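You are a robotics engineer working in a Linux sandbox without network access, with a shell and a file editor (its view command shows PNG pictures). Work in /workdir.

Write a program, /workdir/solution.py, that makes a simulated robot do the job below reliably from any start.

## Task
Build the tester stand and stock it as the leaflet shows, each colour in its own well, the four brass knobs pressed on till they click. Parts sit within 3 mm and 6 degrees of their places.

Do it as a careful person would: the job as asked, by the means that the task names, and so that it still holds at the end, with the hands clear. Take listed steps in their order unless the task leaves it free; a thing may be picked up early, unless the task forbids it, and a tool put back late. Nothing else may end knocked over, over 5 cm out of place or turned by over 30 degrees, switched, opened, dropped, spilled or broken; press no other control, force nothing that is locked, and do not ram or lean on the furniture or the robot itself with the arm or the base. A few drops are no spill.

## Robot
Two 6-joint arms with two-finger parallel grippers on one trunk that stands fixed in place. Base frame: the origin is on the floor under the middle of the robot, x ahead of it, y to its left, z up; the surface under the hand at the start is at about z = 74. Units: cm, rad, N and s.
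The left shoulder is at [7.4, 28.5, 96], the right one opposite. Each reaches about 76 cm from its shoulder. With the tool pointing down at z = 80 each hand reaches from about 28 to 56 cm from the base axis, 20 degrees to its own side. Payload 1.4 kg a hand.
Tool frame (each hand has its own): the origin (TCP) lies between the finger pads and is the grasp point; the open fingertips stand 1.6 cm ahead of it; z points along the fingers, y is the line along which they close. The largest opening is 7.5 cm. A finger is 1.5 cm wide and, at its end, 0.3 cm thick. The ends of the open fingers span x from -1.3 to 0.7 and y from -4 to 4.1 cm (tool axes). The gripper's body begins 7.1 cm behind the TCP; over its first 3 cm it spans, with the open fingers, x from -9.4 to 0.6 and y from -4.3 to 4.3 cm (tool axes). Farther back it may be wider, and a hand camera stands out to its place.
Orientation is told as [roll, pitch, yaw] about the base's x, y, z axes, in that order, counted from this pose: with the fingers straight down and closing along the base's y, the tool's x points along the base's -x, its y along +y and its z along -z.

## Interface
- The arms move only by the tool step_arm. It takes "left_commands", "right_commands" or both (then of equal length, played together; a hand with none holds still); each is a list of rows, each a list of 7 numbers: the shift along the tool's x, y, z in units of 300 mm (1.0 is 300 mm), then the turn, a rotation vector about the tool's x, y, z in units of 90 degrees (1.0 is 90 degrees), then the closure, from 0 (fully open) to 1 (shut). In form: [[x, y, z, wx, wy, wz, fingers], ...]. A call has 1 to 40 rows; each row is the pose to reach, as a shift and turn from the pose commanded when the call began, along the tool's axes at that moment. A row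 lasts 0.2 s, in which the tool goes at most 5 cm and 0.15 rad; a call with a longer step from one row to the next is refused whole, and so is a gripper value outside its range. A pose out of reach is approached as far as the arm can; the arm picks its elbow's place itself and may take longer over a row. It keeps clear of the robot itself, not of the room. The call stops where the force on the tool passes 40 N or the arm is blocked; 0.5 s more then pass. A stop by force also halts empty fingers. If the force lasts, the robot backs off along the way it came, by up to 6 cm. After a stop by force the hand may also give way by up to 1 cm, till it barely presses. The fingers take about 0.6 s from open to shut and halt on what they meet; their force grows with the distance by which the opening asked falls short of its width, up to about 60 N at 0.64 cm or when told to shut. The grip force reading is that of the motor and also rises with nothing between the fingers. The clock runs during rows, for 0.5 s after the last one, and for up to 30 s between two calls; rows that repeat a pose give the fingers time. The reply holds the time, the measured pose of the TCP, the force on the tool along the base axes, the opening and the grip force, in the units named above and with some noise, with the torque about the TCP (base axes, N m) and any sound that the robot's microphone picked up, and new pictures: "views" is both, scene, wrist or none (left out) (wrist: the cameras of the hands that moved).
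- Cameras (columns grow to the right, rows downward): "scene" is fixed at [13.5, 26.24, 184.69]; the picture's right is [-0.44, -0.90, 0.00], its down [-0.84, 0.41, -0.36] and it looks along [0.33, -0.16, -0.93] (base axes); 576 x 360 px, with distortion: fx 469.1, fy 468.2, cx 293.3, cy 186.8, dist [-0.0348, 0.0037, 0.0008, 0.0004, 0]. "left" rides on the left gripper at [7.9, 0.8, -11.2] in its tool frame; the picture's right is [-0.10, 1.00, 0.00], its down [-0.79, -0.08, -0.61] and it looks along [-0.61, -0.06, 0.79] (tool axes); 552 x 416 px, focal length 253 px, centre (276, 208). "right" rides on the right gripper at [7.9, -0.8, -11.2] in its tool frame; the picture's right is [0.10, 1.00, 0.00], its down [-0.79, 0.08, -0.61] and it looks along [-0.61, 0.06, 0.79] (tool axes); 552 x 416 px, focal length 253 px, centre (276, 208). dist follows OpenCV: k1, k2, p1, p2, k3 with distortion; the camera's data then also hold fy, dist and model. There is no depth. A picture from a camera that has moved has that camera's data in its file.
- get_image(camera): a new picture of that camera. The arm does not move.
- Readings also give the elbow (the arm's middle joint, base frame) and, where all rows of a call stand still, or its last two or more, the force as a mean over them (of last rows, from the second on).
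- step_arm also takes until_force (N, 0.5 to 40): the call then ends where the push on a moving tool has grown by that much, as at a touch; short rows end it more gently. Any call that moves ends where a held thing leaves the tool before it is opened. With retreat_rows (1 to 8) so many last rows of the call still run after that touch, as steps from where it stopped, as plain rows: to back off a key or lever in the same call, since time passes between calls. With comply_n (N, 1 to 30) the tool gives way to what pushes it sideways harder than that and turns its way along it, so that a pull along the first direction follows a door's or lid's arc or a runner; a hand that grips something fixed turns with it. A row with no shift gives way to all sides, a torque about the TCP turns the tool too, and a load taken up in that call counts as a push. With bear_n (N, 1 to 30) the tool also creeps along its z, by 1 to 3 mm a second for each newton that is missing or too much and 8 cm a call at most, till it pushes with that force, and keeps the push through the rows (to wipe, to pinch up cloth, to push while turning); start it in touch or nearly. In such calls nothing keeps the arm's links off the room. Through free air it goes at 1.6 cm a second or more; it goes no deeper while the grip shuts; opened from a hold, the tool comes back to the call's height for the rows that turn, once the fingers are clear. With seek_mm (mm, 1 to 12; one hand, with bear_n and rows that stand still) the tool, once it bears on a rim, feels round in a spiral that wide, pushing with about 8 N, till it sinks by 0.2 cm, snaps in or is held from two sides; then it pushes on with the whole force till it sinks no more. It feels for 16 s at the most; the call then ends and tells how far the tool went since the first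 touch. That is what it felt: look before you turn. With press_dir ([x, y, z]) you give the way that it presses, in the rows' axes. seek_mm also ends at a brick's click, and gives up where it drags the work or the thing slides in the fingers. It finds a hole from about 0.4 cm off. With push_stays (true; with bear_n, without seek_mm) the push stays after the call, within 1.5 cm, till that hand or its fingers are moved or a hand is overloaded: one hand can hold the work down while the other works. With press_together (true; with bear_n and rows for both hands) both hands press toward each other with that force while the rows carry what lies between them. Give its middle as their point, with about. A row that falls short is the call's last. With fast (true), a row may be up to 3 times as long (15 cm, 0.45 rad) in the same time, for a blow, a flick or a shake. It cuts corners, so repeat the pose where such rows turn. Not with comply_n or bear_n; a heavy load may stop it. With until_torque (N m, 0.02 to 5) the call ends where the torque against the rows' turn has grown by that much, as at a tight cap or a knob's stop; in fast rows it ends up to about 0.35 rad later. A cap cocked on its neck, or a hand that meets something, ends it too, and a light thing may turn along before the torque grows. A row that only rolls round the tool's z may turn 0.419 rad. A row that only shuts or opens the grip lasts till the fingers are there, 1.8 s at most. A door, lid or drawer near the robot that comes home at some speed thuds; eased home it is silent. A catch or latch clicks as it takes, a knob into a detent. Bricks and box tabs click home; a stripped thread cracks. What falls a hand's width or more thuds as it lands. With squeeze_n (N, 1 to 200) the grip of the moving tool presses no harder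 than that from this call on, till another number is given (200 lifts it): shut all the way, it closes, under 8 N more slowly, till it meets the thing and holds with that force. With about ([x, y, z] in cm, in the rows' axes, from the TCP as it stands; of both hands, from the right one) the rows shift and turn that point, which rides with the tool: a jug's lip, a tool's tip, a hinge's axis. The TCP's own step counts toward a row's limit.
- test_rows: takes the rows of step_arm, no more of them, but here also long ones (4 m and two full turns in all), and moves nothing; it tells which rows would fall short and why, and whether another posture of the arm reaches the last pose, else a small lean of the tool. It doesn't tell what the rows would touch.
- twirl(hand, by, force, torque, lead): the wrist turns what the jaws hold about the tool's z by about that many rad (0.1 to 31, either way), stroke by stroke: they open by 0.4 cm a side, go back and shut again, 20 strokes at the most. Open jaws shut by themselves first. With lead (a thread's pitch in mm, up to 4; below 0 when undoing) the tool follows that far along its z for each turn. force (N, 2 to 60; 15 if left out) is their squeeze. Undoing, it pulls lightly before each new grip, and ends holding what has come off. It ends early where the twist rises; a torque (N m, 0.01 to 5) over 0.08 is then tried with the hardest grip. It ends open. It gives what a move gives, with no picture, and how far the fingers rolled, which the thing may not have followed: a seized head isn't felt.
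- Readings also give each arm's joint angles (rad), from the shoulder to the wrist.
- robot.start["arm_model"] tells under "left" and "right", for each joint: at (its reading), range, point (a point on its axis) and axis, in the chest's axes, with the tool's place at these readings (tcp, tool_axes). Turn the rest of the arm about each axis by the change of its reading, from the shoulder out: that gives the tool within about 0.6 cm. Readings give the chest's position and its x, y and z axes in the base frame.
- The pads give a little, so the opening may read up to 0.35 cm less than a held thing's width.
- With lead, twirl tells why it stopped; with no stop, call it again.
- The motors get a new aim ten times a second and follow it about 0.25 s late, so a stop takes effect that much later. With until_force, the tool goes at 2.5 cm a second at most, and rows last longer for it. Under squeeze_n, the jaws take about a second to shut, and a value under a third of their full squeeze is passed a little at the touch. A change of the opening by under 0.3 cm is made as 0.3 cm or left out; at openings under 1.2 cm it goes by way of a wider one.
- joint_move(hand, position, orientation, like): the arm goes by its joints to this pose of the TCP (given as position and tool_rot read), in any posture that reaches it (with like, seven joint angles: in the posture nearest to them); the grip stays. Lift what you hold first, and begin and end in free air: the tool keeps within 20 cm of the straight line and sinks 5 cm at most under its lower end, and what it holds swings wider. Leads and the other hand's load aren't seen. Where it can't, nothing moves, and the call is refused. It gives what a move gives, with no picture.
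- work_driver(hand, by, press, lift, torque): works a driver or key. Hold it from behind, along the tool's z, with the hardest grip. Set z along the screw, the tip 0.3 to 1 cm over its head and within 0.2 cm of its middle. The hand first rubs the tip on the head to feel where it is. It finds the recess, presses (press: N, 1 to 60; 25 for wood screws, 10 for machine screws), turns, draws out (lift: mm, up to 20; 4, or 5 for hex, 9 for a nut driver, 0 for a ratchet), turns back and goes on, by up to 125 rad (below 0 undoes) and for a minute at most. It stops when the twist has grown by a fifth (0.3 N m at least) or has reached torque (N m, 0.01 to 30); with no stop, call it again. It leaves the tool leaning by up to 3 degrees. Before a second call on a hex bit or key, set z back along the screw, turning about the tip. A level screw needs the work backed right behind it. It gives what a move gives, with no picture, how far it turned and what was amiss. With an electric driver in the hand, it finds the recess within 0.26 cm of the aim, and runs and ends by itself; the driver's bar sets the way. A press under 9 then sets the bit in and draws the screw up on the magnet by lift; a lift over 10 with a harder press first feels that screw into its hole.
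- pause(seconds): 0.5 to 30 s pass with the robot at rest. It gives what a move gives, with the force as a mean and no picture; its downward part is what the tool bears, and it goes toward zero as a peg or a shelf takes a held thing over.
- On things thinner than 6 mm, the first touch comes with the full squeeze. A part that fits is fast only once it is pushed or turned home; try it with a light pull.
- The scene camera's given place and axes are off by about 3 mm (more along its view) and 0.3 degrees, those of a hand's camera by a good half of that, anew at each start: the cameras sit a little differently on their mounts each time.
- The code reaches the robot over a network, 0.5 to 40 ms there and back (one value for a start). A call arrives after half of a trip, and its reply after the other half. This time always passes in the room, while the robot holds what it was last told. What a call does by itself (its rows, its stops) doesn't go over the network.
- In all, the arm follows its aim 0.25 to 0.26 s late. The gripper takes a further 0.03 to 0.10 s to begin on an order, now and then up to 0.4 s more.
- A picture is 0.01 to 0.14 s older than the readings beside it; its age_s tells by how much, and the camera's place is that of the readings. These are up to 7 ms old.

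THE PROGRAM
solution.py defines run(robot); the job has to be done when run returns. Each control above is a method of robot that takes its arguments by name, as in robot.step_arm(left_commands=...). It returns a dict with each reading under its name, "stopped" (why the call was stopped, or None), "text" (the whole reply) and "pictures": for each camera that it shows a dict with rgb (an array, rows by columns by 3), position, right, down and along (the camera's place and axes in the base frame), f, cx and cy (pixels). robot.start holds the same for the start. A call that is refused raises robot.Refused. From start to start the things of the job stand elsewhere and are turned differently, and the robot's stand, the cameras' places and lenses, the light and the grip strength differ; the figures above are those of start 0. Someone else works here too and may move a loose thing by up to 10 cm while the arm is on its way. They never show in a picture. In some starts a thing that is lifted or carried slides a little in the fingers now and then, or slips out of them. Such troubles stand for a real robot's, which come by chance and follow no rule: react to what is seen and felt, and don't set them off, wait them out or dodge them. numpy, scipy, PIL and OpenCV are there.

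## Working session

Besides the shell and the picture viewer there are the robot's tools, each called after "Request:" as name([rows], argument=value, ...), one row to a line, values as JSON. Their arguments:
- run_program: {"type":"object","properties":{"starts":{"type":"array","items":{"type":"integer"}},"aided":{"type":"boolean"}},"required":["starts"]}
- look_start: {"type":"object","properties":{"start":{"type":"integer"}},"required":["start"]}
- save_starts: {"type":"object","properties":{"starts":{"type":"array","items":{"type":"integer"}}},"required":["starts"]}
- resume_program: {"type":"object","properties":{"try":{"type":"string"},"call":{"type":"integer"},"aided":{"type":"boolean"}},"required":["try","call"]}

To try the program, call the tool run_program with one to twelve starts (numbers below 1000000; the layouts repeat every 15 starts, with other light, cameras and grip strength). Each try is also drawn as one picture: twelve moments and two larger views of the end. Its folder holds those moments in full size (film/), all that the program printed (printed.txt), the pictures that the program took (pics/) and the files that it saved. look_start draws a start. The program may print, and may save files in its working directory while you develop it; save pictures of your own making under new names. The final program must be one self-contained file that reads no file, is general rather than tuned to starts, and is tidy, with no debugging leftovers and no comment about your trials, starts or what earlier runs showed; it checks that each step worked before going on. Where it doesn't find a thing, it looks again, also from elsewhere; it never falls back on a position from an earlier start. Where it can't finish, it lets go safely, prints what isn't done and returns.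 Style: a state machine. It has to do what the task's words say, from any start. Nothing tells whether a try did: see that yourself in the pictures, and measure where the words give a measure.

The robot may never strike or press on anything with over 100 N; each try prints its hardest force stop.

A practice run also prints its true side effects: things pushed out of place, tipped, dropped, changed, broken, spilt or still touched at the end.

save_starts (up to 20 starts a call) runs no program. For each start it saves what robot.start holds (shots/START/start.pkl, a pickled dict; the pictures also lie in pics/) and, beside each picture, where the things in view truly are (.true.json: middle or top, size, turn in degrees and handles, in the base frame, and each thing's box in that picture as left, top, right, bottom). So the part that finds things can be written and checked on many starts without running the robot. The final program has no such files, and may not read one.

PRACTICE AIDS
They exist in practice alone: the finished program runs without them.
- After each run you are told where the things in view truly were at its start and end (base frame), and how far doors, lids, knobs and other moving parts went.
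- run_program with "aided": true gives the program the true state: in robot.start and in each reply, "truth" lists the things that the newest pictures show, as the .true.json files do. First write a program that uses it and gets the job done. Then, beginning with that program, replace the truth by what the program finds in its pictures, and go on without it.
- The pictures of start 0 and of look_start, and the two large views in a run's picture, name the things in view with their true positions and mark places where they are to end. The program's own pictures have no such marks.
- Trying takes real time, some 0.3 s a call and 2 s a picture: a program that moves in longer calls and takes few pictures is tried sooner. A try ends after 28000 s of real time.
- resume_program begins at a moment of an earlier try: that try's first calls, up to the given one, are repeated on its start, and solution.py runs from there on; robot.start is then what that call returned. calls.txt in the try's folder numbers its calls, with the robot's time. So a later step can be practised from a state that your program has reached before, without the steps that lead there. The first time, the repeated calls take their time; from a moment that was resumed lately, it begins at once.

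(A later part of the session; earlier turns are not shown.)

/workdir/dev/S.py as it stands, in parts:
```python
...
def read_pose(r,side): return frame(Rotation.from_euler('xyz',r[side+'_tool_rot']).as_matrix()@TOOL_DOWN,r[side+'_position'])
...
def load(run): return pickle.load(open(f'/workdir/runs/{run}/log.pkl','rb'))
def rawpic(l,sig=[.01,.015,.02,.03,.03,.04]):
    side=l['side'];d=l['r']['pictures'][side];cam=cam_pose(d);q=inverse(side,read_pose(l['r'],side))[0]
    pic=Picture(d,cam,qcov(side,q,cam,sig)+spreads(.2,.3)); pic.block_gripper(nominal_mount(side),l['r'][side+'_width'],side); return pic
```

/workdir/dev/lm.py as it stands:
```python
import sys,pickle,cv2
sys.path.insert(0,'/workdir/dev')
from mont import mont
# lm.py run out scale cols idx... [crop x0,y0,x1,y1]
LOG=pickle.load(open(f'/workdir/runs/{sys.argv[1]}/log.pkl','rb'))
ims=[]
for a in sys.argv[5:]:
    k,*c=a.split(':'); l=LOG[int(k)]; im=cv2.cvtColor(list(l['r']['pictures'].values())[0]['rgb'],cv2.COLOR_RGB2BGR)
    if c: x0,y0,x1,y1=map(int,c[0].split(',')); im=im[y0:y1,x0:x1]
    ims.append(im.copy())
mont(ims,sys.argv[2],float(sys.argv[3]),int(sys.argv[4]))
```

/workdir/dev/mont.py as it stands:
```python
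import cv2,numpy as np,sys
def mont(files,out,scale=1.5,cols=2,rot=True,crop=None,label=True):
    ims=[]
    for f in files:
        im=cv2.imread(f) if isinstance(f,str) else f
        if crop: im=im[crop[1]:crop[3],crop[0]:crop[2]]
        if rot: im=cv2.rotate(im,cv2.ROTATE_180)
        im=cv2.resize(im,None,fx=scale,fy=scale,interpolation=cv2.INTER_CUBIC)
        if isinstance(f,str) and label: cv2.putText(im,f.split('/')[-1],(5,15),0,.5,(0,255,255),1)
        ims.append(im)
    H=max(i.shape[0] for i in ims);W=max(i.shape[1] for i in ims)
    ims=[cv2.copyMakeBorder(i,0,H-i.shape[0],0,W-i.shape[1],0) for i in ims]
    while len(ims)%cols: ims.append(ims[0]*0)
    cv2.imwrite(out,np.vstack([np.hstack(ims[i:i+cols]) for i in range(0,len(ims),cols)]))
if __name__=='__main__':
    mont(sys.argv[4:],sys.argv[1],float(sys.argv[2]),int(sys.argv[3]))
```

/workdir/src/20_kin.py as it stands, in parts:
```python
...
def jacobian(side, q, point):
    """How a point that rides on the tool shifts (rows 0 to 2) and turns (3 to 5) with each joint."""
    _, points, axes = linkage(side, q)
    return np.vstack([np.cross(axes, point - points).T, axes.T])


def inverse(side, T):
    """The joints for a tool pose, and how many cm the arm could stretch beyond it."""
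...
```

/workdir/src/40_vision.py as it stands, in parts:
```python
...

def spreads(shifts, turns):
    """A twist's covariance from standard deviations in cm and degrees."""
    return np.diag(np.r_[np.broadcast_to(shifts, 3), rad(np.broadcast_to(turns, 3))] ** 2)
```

```bash
cd /workdir && python3 - <<'E'
import pickle,numpy as np
np.set_printoptions(precision=3,suppress=True,linewidth=160)
for st in (0,5,9):
    s=pickle.load(open(f'shots/{st}/start.pkl','rb'))
    print({k:v for k,v in s.items() if k.startswith('chest')})
    for side in ('left',):
        m=s['arm_model'][side]
        print(m if st==0 else '')
print(s.keys())
E
cat > tmp/k2.py <<'E'
exec(open('dev/S.py').read())
# stiffness: motor torque from the force readings against command minus reading
for st in (0,1):
  LOG=load(f'006_start{st}')
  for side in('left','right'):
    X=[];Y=[]
    for l in LOG:
        if l['side']!=side or side+'_position' not in l['r']: continue
        r=l['r']; T=read_pose(r,side); q=inverse(side,T)[0]; J=jacobian(side,q,T[:3,3]); tau=J[:3].T@np.array(r[side+'_contact_force'])/100+J[3:].T@np.array(r[side+'_wrist_torque'])
        X.append(l['cu']-l['u']); Y.append(tau)
    X,Y=np.array(X),np.array(Y); k=np.abs(X).max(1)<.06; X,Y=X[k],Y[k]
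    print(st,side,len(X),[ '%.1f,%.2f(%.2f)'%(*np.polyfit(X[:,j],Y[:,j],1),np.corrcoef(X[:,j],Y[:,j])[0,1]) for j in range(6)])
E
python3 tmp/k2.py; cat tmp/cal2.py | head -40
```

```text
{'chest position': [-0.02, -0.01, 96.0], 'chest axes': [[1.0, 0.0, 0.0], [0.0, 1.0, 0.0], [0.0, 0.0, 1.0]]}
{'at': [0.81297, 0.37018, 0.0, 1.44915, 1.31319, 1.57708, 0.79901], 'range': [[-2.58309, 3.01942], [-1.53589, 2.05949], [0.0, 0.0], [0.03491, 3.05433], [-1.53589, 1.53589], [0.03491, 3.10669], [-2.05949, 2.05949]], 'point': [[6.0, 30.0, -4.09], [7.37, 28.55, 0.0], [7.37, 28.55, 0.0], [13.94, 21.61, 24.61], [31.27, 3.29, 24.4], [34.03, 0.37, 17.04], [31.36, 3.23, 13.47]], 'axis': [[0.0, 0.0, -1.0], [0.7264, 0.6873, 0.0], [0.0, 0.0, 0.0], [0.7264, 0.6873, 0.0], [0.7264, 0.6873, 0.0], [0.6873, -0.7264, 0.009], [-0.0108, 0.0022, 0.9999]], 'slides': [False, False, False, False, False, False, False], 'tcp': [27.1, 3.27, 0.32], 'tool_axes': [[-0.9998, 0.0139, -0.0108], [0.014, 0.9999, -0.002], [0.0108, -0.0022, -0.9999]]}
{'chest position': [-0.0, 0.02, 95.99], 'chest axes': [[1.0, 0.0, 0.0], [0.0, 1.0, 0.0], [0.0, 0.0, 1.0]]}

{'chest position': [-0.01, 0.0, 95.99], 'chest axes': [[1.0, 0.0, 0.0], [0.0, 1.0, 0.0], [0.0, 0.0, 1.0]]}

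dict_keys(['stopped', 'text', 'time_s', 'left_position', 'left_tool_rot', 'left_contact_force', 'left_wrist_torque', 'left_width', 'left_gripper_force', 'left_joint angles', 'left_elbow', 'right_position', 'right_tool_rot', 'right_contact_force', 'right_wrist_torque', 'right_width', 'right_gripper_force', 'right_joint angles', 'right_elbow', 'chest position', 'chest axes', 'pictures', 'arm_model'])
0 left 43 ['-41.8,0.05(-0.48)', '18.6,0.07(0.44)', '-92.7,0.00(-0.63)', '17.4,0.35(0.15)', '-1.8,-0.04(-0.16)', '-6.8,0.07(-0.55)']
0 right 43 ['-23.1,0.03(-0.26)', '22.4,0.41(0.57)', '-107.6,-0.82(-0.80)', '61.4,-0.17(0.42)', '-3.1,-0.02(-0.23)', '-3.7,-0.02(-0.26)']
1 left 43 ['-13.2,0.08(-0.11)', '35.1,0.40(0.88)', '-102.3,-0.79(-0.82)', '61.3,-0.57(0.48)', '-4.3,-0.03(-0.42)', '-1.5,0.03(-0.12)']
1 right 43 ['-33.7,-0.02(-0.30)', '31.2,0.44(0.72)', '-136.2,-0.15(-0.90)', '117.4,0.31(0.65)', '-2.3,0.01(-0.20)', '-4.2,-0.03(-0.40)']
exec(open('dev/S.py').read())
from scipy.optimize import least_squares
OUT=pickle.load(open('tmp/cal.pkl','rb'))
np.set_printoptions(precision=1,suppress=True,linewidth=170)
def lever(side,q):
    T,pts,ax=linkage(side,q); g=np.array([0,0,-1.])
    ms=[(1.2,(pts[1]+pts[2])/2,1),(1.0,(pts[2]+pts[3])/2,2),(.45,pts[3],2),(.45,pts[4],3),(.9,apply(T,[-4,0,-9]),5)]
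    return np.array([sum(m*9.81*ax[j]@np.cross(p-pts[j],g)/100 for m,p,jj in ms if jj>=j) for j in range(6)])
for st,rows in OUT.items():
  for side in('left','right'):
    R=[r for r in rows if r['side']==side and r['share']>.75]
    M=nominal_mount(side)
    def dev(x,r):
        T=flat(x[6],x[7],x[8],0)@inv(r['B']); T=r['B']@T@r['true']@inv(M@twist(x[:6]))
        # joint deviation, by linearisation about the reading
        q=r['q'].copy()
        for i in range(3):
            F=forward(side,q); e=np.r_[T[:3,3]-F[:3,3],rotvec(T[:3,:3]@F[:3,:3].T)]; q=q+np.linalg.solve(jacobian(side,q,F[:3,3]),e)
        return q-r['q']
    P=[r for r in R if r['tag']=='pose']; tau=np.array([lever(side,r['q']) for r in P])
    def pred(x,r): return x[9:15]+x[15:21]*lever(side,r['q'])
    def res(x):
        out=[]
        for r in P:
            q=r['q']+pred(x,r); C=forward(side,q)@M@twist(x[:6]); Tt=r['B']@flat(x[6],x[7],x[8],0)@inv(r['B'])@r['true']
            e=untwist(inv(C)@Tt); S=qcov(side,q,C,[.002,.002,.002,.005,.005,.005])+spreads(.04,.08)
            out+=list(np.linalg.solve(np.linalg.cholesky(S),e))
        return np.r_[out,x[:3]/.17,x[3:6]/.003,x[6:8]/.04,x[8]/.006,x[9:15]/.03,x[15:21]/[.01,.01,.01,.03,.03,.03]]
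    s=least_squares(res,np.zeros(21),loss='soft_l1'); x=s.x
    print(st,side,'mount',x[:3]*10,x[3:6]*1e3,'base',x[6:8]*10,(x[8]*1e3).round(1),'off',x[9:15]*1e3,'flex',x[15:]*1e3,'rms',np.sqrt(np.mean(s.fun**2)).round(2))
    D=np.array([dev(x,r)-pred(x,r) for r in P])*1e3; lag=np.array([r['cu']-r['q'] for r in P])*1e3
    print('   resid std',D.std(0),'corr lag',np.array([np.corrcoef(D[:,j],lag[:,j])[0,1] for j in range(6)]),'tau',tau.mean(0),tau.std(0))
    if st==0:
        if side=='left':
          for r,d,l,t in zip(P,D,lag,tau): print('     ',d,l,t)
        J=[r for r in R if r['tag']!='pose']
        for r in J: print('     ',r['tag'],(r['q']-J[0]['q'])*1e3,(dev(x,r)-pred(x,r))*1e3)
```

```bash
cd /workdir && cat > src/10_geom.py <<'E'
import itertools

import cv2
import numpy as np
from scipy.spatial.transform import Rotation

TABLE = 74.0
UP = np.array([0.0, 0.0, 1.0])
rad = np.radians
norm = np.linalg.norm


# ---------------------------------------------------------------- rigid motions
# Poses are 4 x 4 matrices in cm; most of these functions also take stacks of them.

def rot_about(axis, angle):
    i, j = (axis + 1) % 3, (axis + 2) % 3
    R = np.zeros(np.shape(angle) + (3, 3))
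    R[..., axis, axis] = 1
    R[..., i, i] = R[..., j, j] = np.cos(angle)
    R[..., j, i] = np.sin(angle)
    R[..., i, j] = -R[..., j, i]
    return R


def rot_x(angle):
    return rot_about(0, angle)


def rot_y(angle):
    return rot_about(1, angle)


def rot_z(angle):
    return rot_about(2, angle)


def rot(vector):
    return cv2.Rodrigues(np.asarray(vector, float))[0]


def rotvec(R):
    return Rotation.from_matrix(R).as_rotvec()


def frame(R=np.eye(3), p=(0, 0, 0)):
    T = np.zeros(np.broadcast_shapes(R.shape[:-2], np.shape(p)[:-1]) + (4, 4))
    T[..., :3, :3], T[..., :3, 3], T[..., 3, 3] = R, p, 1
    return T


def shift(x=0.0, y=0.0, z=0.0):
    return frame(p=np.stack(np.broadcast_arrays(x, y, z), -1))


def flat(x, y, yaw=0.0, z=TABLE):
    return shift(x, y, z) @ frame(rot_z(yaw))


def inv(T):
    back = np.swapaxes(T[..., :3, :3], -1, -2)
    return frame(back, -(back @ T[..., :3, 3:])[..., 0])


def apply(T, points):
    points = np.asarray(points, float)
    moved = points @ np.swapaxes(T[..., :3, :3], -1, -2)
    return moved + (T[..., :3, 3] if points.ndim == 1 else T[..., None, :3, 3])


def twist(x):
    """The motion made of a shift x[:3] and a rotation vector x[3:]."""
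    return frame(rot(x[3:]), x[:3])


def untwist(T):
    return np.r_[T[:3, 3], rotvec(T[:3, :3])]


def adjoint(T):
    """Carries a small twist from T's own axes into its parent's."""
    A = np.zeros((6, 6))
    A[:3, :3] = A[3:, 3:] = T[:3, :3]
    A[:3, 3:] = np.cross(T[:3, 3], T[:3, :3].T).T
    return A


def spreads(shifts, turns):
    """A twist's covariance from standard deviations in cm and degrees."""
    return np.diag(np.r_[np.broadcast_to(shifts, 3), rad(np.broadcast_to(turns, 3))] ** 2 + 1e-10)


def yaw_of(T):
    return np.arctan2(T[..., 1, 0], T[..., 0, 0])


def tilt_of(T):
    return np.arccos(np.clip(T[..., 2, 2], -1, 1))


def wrap(angle):
    return (angle + np.pi) % (2 * np.pi) - np.pi


def grid(*axes):
    """Every combination of the given values, as one flat array for each axis."""
    return [a.ravel() for a in np.meshgrid(*[np.atleast_1d(a).astype(float) for a in axes], indexing="ij")]
E
cat > src/20_kin.py <<'E'


# ---------------------------------------------------------------- arm kinematics
# Joints: swing, shoulder, elbow, wrist pitch, wrist bend, roll; the same signs on both arms.

TOOL_DOWN = np.diag([-1.0, 1.0, -1.0])
SHOULDER = {"left": np.array([6.0, 30.0, 96.0]), "right": np.array([6.0, -30.0, 96.0])}
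MIRROR = {"left": 1.0, "right": -1.0}
UPPER_ARM, FOREARM, WRIST_LINK = 26.4, np.array([24.5, 0.0, 6.0]), 7.4
WRIST_IN_TOOL = np.array([-4.4, 0.0, -16.63])
JOINT_LOW = np.array([-2.5, -1.535, 0.245, -1.535, -1.535, -2.059])
JOINT_HIGH = np.array([2.5, 2.059, 3.054, 1.535, 1.535, 2.059])


def linkage(side, q):
    """The tool's pose, and each joint's point and axis."""
    R1 = rot_z(q[..., 0])
    R2 = R1 @ rot_y(q[..., 1])
    R3 = R2 @ rot_y(q[..., 2] - np.pi / 2)
    R4 = R3 @ rot_y(q[..., 3] - np.pi / 2)
    R5 = R4 @ rot_x(-q[..., 4])
    R6 = R5 @ rot_z(-q[..., 5]) @ TOOL_DOWN
    shoulder = SHOULDER[side] + 2.0 * R1[..., 0]
    elbow = shoulder + UPPER_ARM * R2[..., 2]
    pitch = elbow + R3 @ FOREARM
    wrist = pitch - WRIST_LINK * R4[..., 2]
    points = np.stack([SHOULDER[side] + 0 * shoulder, shoulder, elbow, pitch, wrist, wrist], -2)
    axes = np.stack([R1[..., 2], R1[..., 1], R1[..., 1], R1[..., 1], -R4[..., 0], -R5[..., 2]], -2)
    return frame(R6, wrist - R6 @ WRIST_IN_TOOL), points, axes


def forward(side, q):
    return linkage(side, q)[0]


def jacobian(side, q, point):
    """How a point that rides on the tool shifts (rows 0 to 2) and turns (3 to 5) with each joint."""
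    _, points, axes = linkage(side, q)
    return np.vstack([np.cross(axes, point - points).T, axes.T])


def inverse(side, T):
    """The joints for a tool pose; beyond the arm's reach, the elbow comes out under its limit."""
    x, y, z = np.moveaxis(apply(T, WRIST_IN_TOOL) - SHOULDER[side], -1, 0)
    swing = np.arctan2(y, x)
    along = (rot_z(-swing) @ T[..., :3, :3])[..., 2]
    bend = -np.arcsin(np.clip(along[..., 1], -1, 1))
    lean = np.arctan2(-along[..., 0], -along[..., 2])
    out, up = np.hypot(x, y) - 2.0 + WRIST_LINK * np.sin(lean), z + WRIST_LINK * np.cos(lean)
    forearm = norm(FOREARM)
    cosine = (out ** 2 + up ** 2 - UPPER_ARM ** 2 - forearm ** 2) / (2 * UPPER_ARM * forearm)
    fold = np.arccos(np.clip(cosine, -1, 1))
    elbow = fold + np.arctan2(FOREARM[2], FOREARM[0])
    shoulder = np.arctan2(out, up) - np.arctan2(forearm * np.sin(fold), UPPER_ARM + forearm * np.cos(fold))
    rest = np.swapaxes(rot_z(swing) @ rot_y(lean) @ rot_x(-bend), -1, -2) @ T[..., :3, :3] @ TOOL_DOWN
    pitch = lean - shoulder - elbow + np.pi
    return np.stack([swing, shoulder, elbow - 2 * np.maximum(cosine - 1, 0), pitch, bend, -yaw_of(rest)], -1)


def joint_room(q):
    """How far the tightest joint is from where it stops being of use, in rad."""
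    margins = np.array([0, 0, 0.15, 0, 0.15, 0])
    return np.minimum(q - JOINT_LOW - margins, JOINT_HIGH - q - [0, 0, 0, 0, 0.15, 0]).min(-1)


def tool_pose(position, yaw=0.0, pitch=0.0):
    """Fingers down, then leant forward by pitch and turned to face yaw."""
    return frame(rot_z(yaw) @ rot_y(-np.asarray(pitch)) @ TOOL_DOWN, position)
E
python3 - <<'E'
p='/workdir/src/40_vision.py'; s=open(p).read()
s=s[:s.index('\n\ndef spreads(')]
open(p,'w').write(s)
p='/workdir/dev/S.py'; s=open(p).read()
s=s.replace("inverse(side,read_pose(l['r'],side))[0]","inverse(side,read_pose(l['r'],side))")
open(p,'w').write(s)
E
python3 dev/lm.py 005_start0 tmp/a.png 1.6 2 76 78 80 81; ls runs/005_start0/film runs/006_start0/film | head -30
```

```text
runs/005_start0/film:
00_0s.png
01_18s.png
02_30s.png
03_49s.png
04_68s.png
05_79s.png
06_98s.png
07_110s.png
08_132s.png
09_155s.png
10_173s.png
11_195s.png

runs/006_start0/film:
00_0s.png
01_13s.png
02_32s.png
03_44s.png
04_54s.png
05_66s.png
06_87s.png
07_99s.png
08_116s.png
09_129s.png
10_154s.png
11_170s.png
```

View /workdir/tmp/a.png

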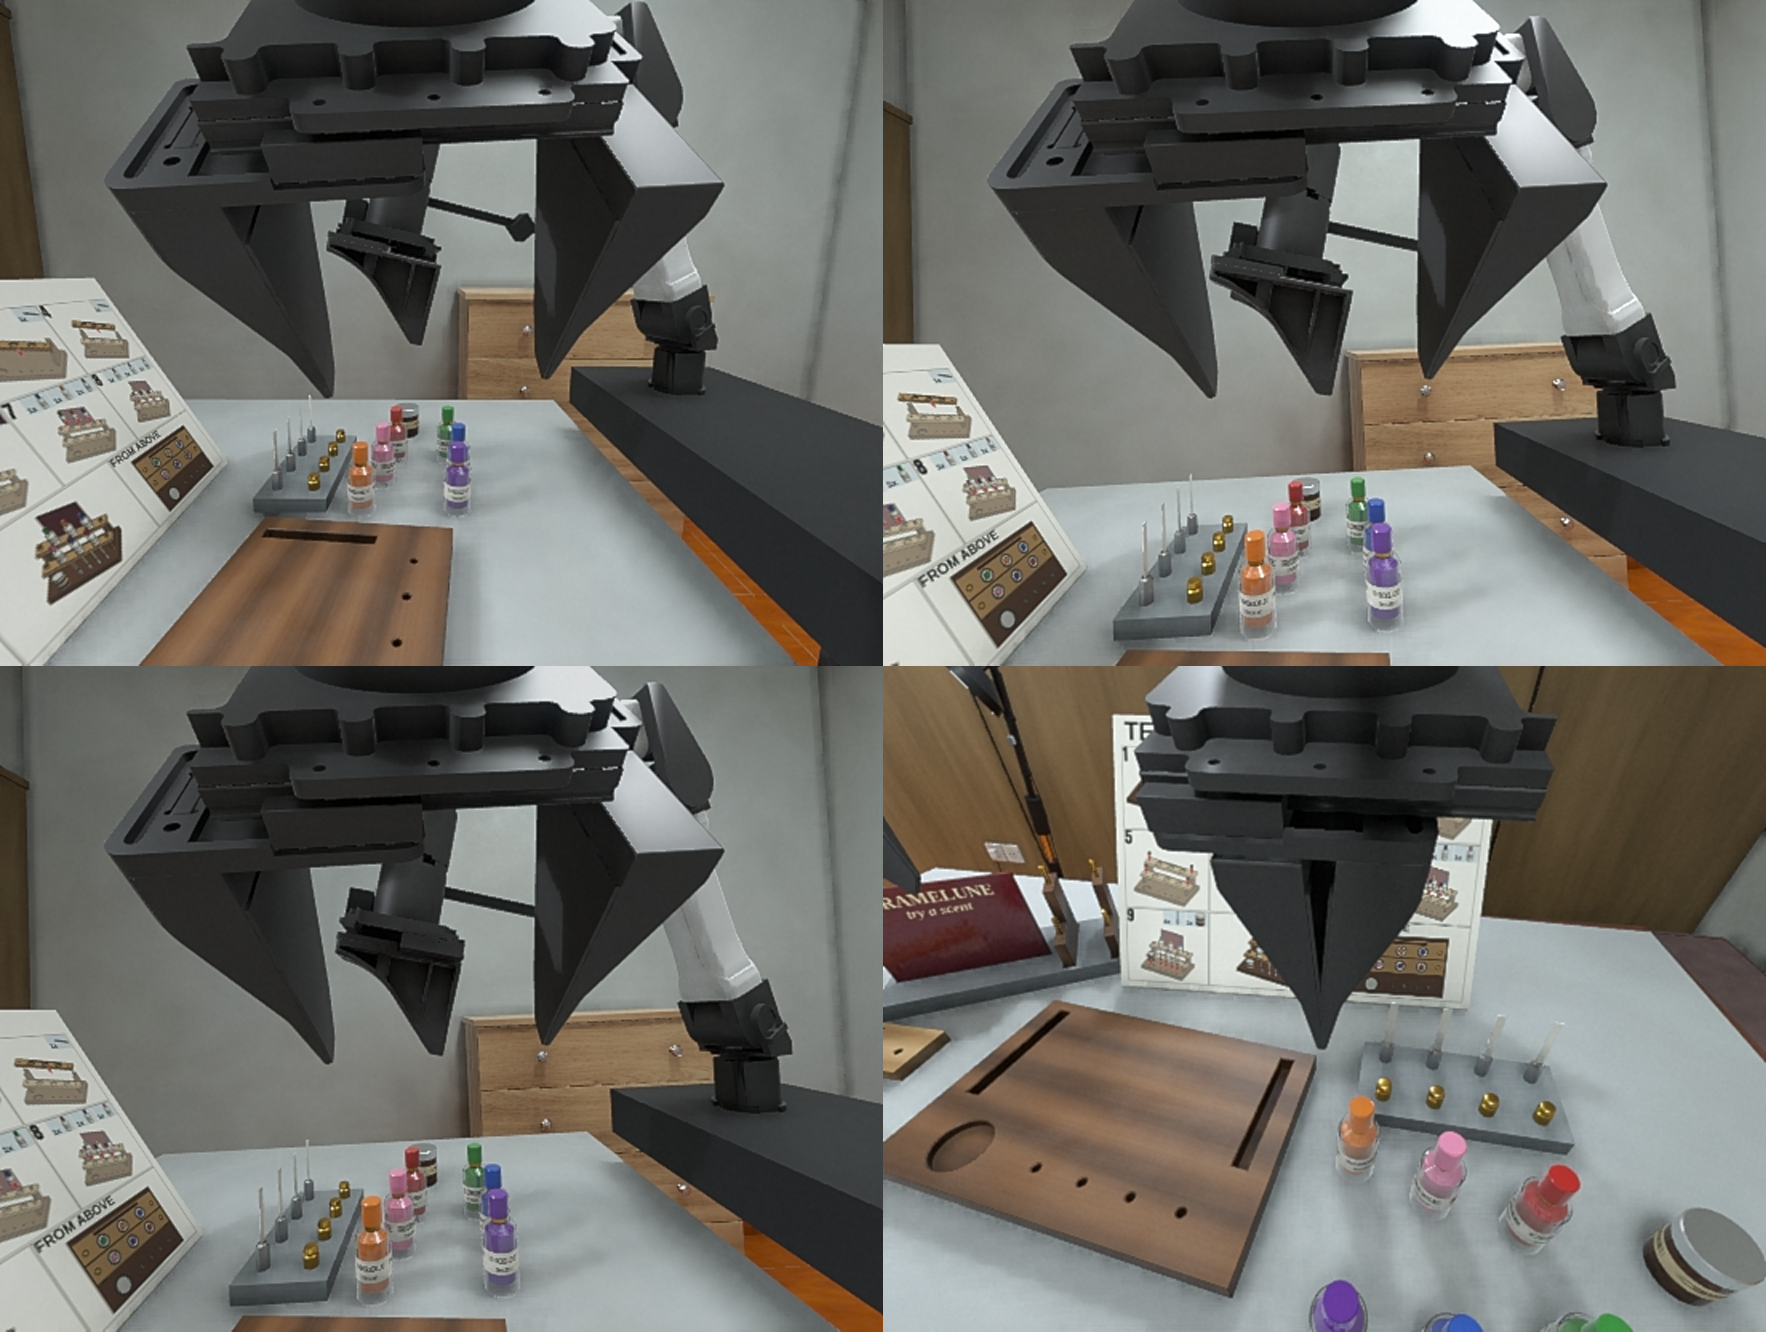

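```bash
cd /workdir && cat > dev/xarm.py <<'E'


import pickle,time
LOG=[]
def read_pose(r,side): return frame(Rotation.from_euler('xyz',r[side+'_tool_rot']).as_matrix()@TOOL_DOWN,r[side+'_position'])
class X:
    def __init__(s,robot):
        s.r=robot; s.g={'left':0.,'right':0.}; s.take(robot.start); s.c={k:v.copy() for k,v in s.q.items()}
    def take(s,r):
        s.last=r; s.q={k:inverse(k,read_pose(r,k)) for k in('left','right')}
    def log(s,tag,r):
        s.take(r); LOG.append(dict(tag=tag,r={k:v for k,v in r.items() if k not in('truth',)},c={k:v.copy() for k,v in s.c.items()},q=s.q,truth=r.get('truth') if r.get('pictures') else None))
        ex=[k+str(r[k]) for k in r if 'reach' in k or 'sound' in k]
        if ex or r['stopped']: print('!!',tag,ex,r['stopped'])
        return r
    def sync(s,side,q):
        T=forward(side,q); s.c[side]=q.copy()
        return s.log('sync',s.r.joint_move(hand=side,position=T[:3,3].tolist(),orientation=Rotation.from_matrix(T[:3,:3]@TOOL_DOWN).as_euler('xyz').tolist()))
    def play(s,paths,tag='',**kw):
        a={}
        for side,qs in paths.items():
            B=inv(forward(side,s.c[side])); a[side+'_commands']=[[*map(float,untwist(B@forward(side,q))/([30]*3+[np.pi/2]*3)),s.g[side]] for q in qs]; s.c[side]=np.array(qs[-1])
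        return s.log(tag,s.r.step_arm(**a,**kw))
    def go(s,goals,hold=1,step=3.5,**kw):
        n=1
        for side,q in goals.items():
            assert joint_room(q)>0,(side,q)
            d=untwist(inv(forward(side,s.c[side]))@forward(side,q)); n=max(n,int(np.ceil(max(norm(d[:3])/step,np.abs(q-s.c[side]).max()/.09,norm(d[3:])/.1))))
        return s.play({side:[s.c[side]+(q-s.c[side])*(i+1)/n for i in range(n)]+[q]*hold for side,q in goals.items()},**kw)
def Q(side,x,y,z,yaw=0,pitch=0): return inverse(side,tool_pose((x,y,z),rad(yaw),rad(pitch)))
def save(): pickle.dump(LOG,open('log.pkl','wb'))
E
cat > tmp/x7.py <<'E'
def run(robot):
    x=X(robot); rng=np.random.default_rng(int(abs(robot.start['right_position'][1])*100))
    try:
        x.sync('left',Q('left',30,14,100,-10,14)); x.sync('right',Q('right',29,-31,101,0,12))
        x.go({'left':Q('left',29,30,101,0,12),'right':x.c['right']},hold=2,views='wrist',tag='near')
        x.go({'left':Q('left',42,30,98,0,30),'right':Q('right',42,-29,97,0,27)},hold=2,views='wrist',tag='far')
        x.go({'left':Q('left',34,9,98,-15,20)},hold=2,views='wrist',tag='base')
        x.go({'left':Q('left',34,30,98,0,20),'right':Q('right',34,-11,98,15,20)},hold=2,views='wrist',tag='base')
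        x.go({'right':Q('right',50,-14,92,5,42)},hold=2,views='wrist',tag='leaflet')
        x.go({'right':Q('right',40,-25,95,0,30)},hold=0)
        d=rng.uniform(34,56); p=rng.uniform(15,50); 
        while min(joint_room(Q('left',d,30,94,0,p)),1)<.15: p+=3
        home={'left':Q('left',d,30,94,0,p),'right':Q('right',d,-30,94,0,p)}
        x.go(home,hold=2,tag='home')
        for i in range(70):
            paths={}
            for side in home:
                lag=np.array([8,25,16,14,14,14])*1e-3
                c=x.q[side]+rng.choice([-1,1],6)*rng.uniform(.3,1.9,6)*lag+np.clip(home[side]-x.q[side],-.01,.01)*.3
                paths[side]=[c,c]
            x.play(paths,tag='jog')
    finally: save()
E
cat > dev/mk.sh <<'E'
#!/bin/bash
# mk.sh experiment.py : geometry + experiment arm + experiment
cd /workdir; cat src/10_geom.py src/20_kin.py dev/xarm.py $1 > solution.py; python3 -c "import solution"
E
chmod +x dev/mk.sh; dev/mk.sh tmp/x7.py; python3 -c "
from solution import *
for a in [('left',30,14,100,-10,14),('right',29,-31,101,0,12),('left',42,30,98,0,30),('right',42,-29,97,0,27),('left',34,9,98,-15,20),('right',50,-14,92,5,42),('left',56,30,94,0,40)]: print(Q(*a).round(2),joint_room(Q(*a)))"
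```

```text
[-0.58  0.01  1.72  1.19 -0.1  -0.4 ] 0.3491681437046914
[-0.04 -0.18  1.85  1.26 -0.01 -0.04] 0.2770573080736385
[ 0.    0.02  1.84  0.75 -0.   -0.  ] 0.7828048747660115
[0.03 0.07 1.82 0.78 0.01 0.03] 0.751774556607254
[-0.66  0.15  1.66  1.01 -0.13 -0.38] 0.5259666175917352
[0.4  0.33 1.81 0.3  0.21 0.24] 1.1773192082926256
[ 0.    0.44  1.56  0.45 -0.   -0.  ] 1.0898278979159024
```

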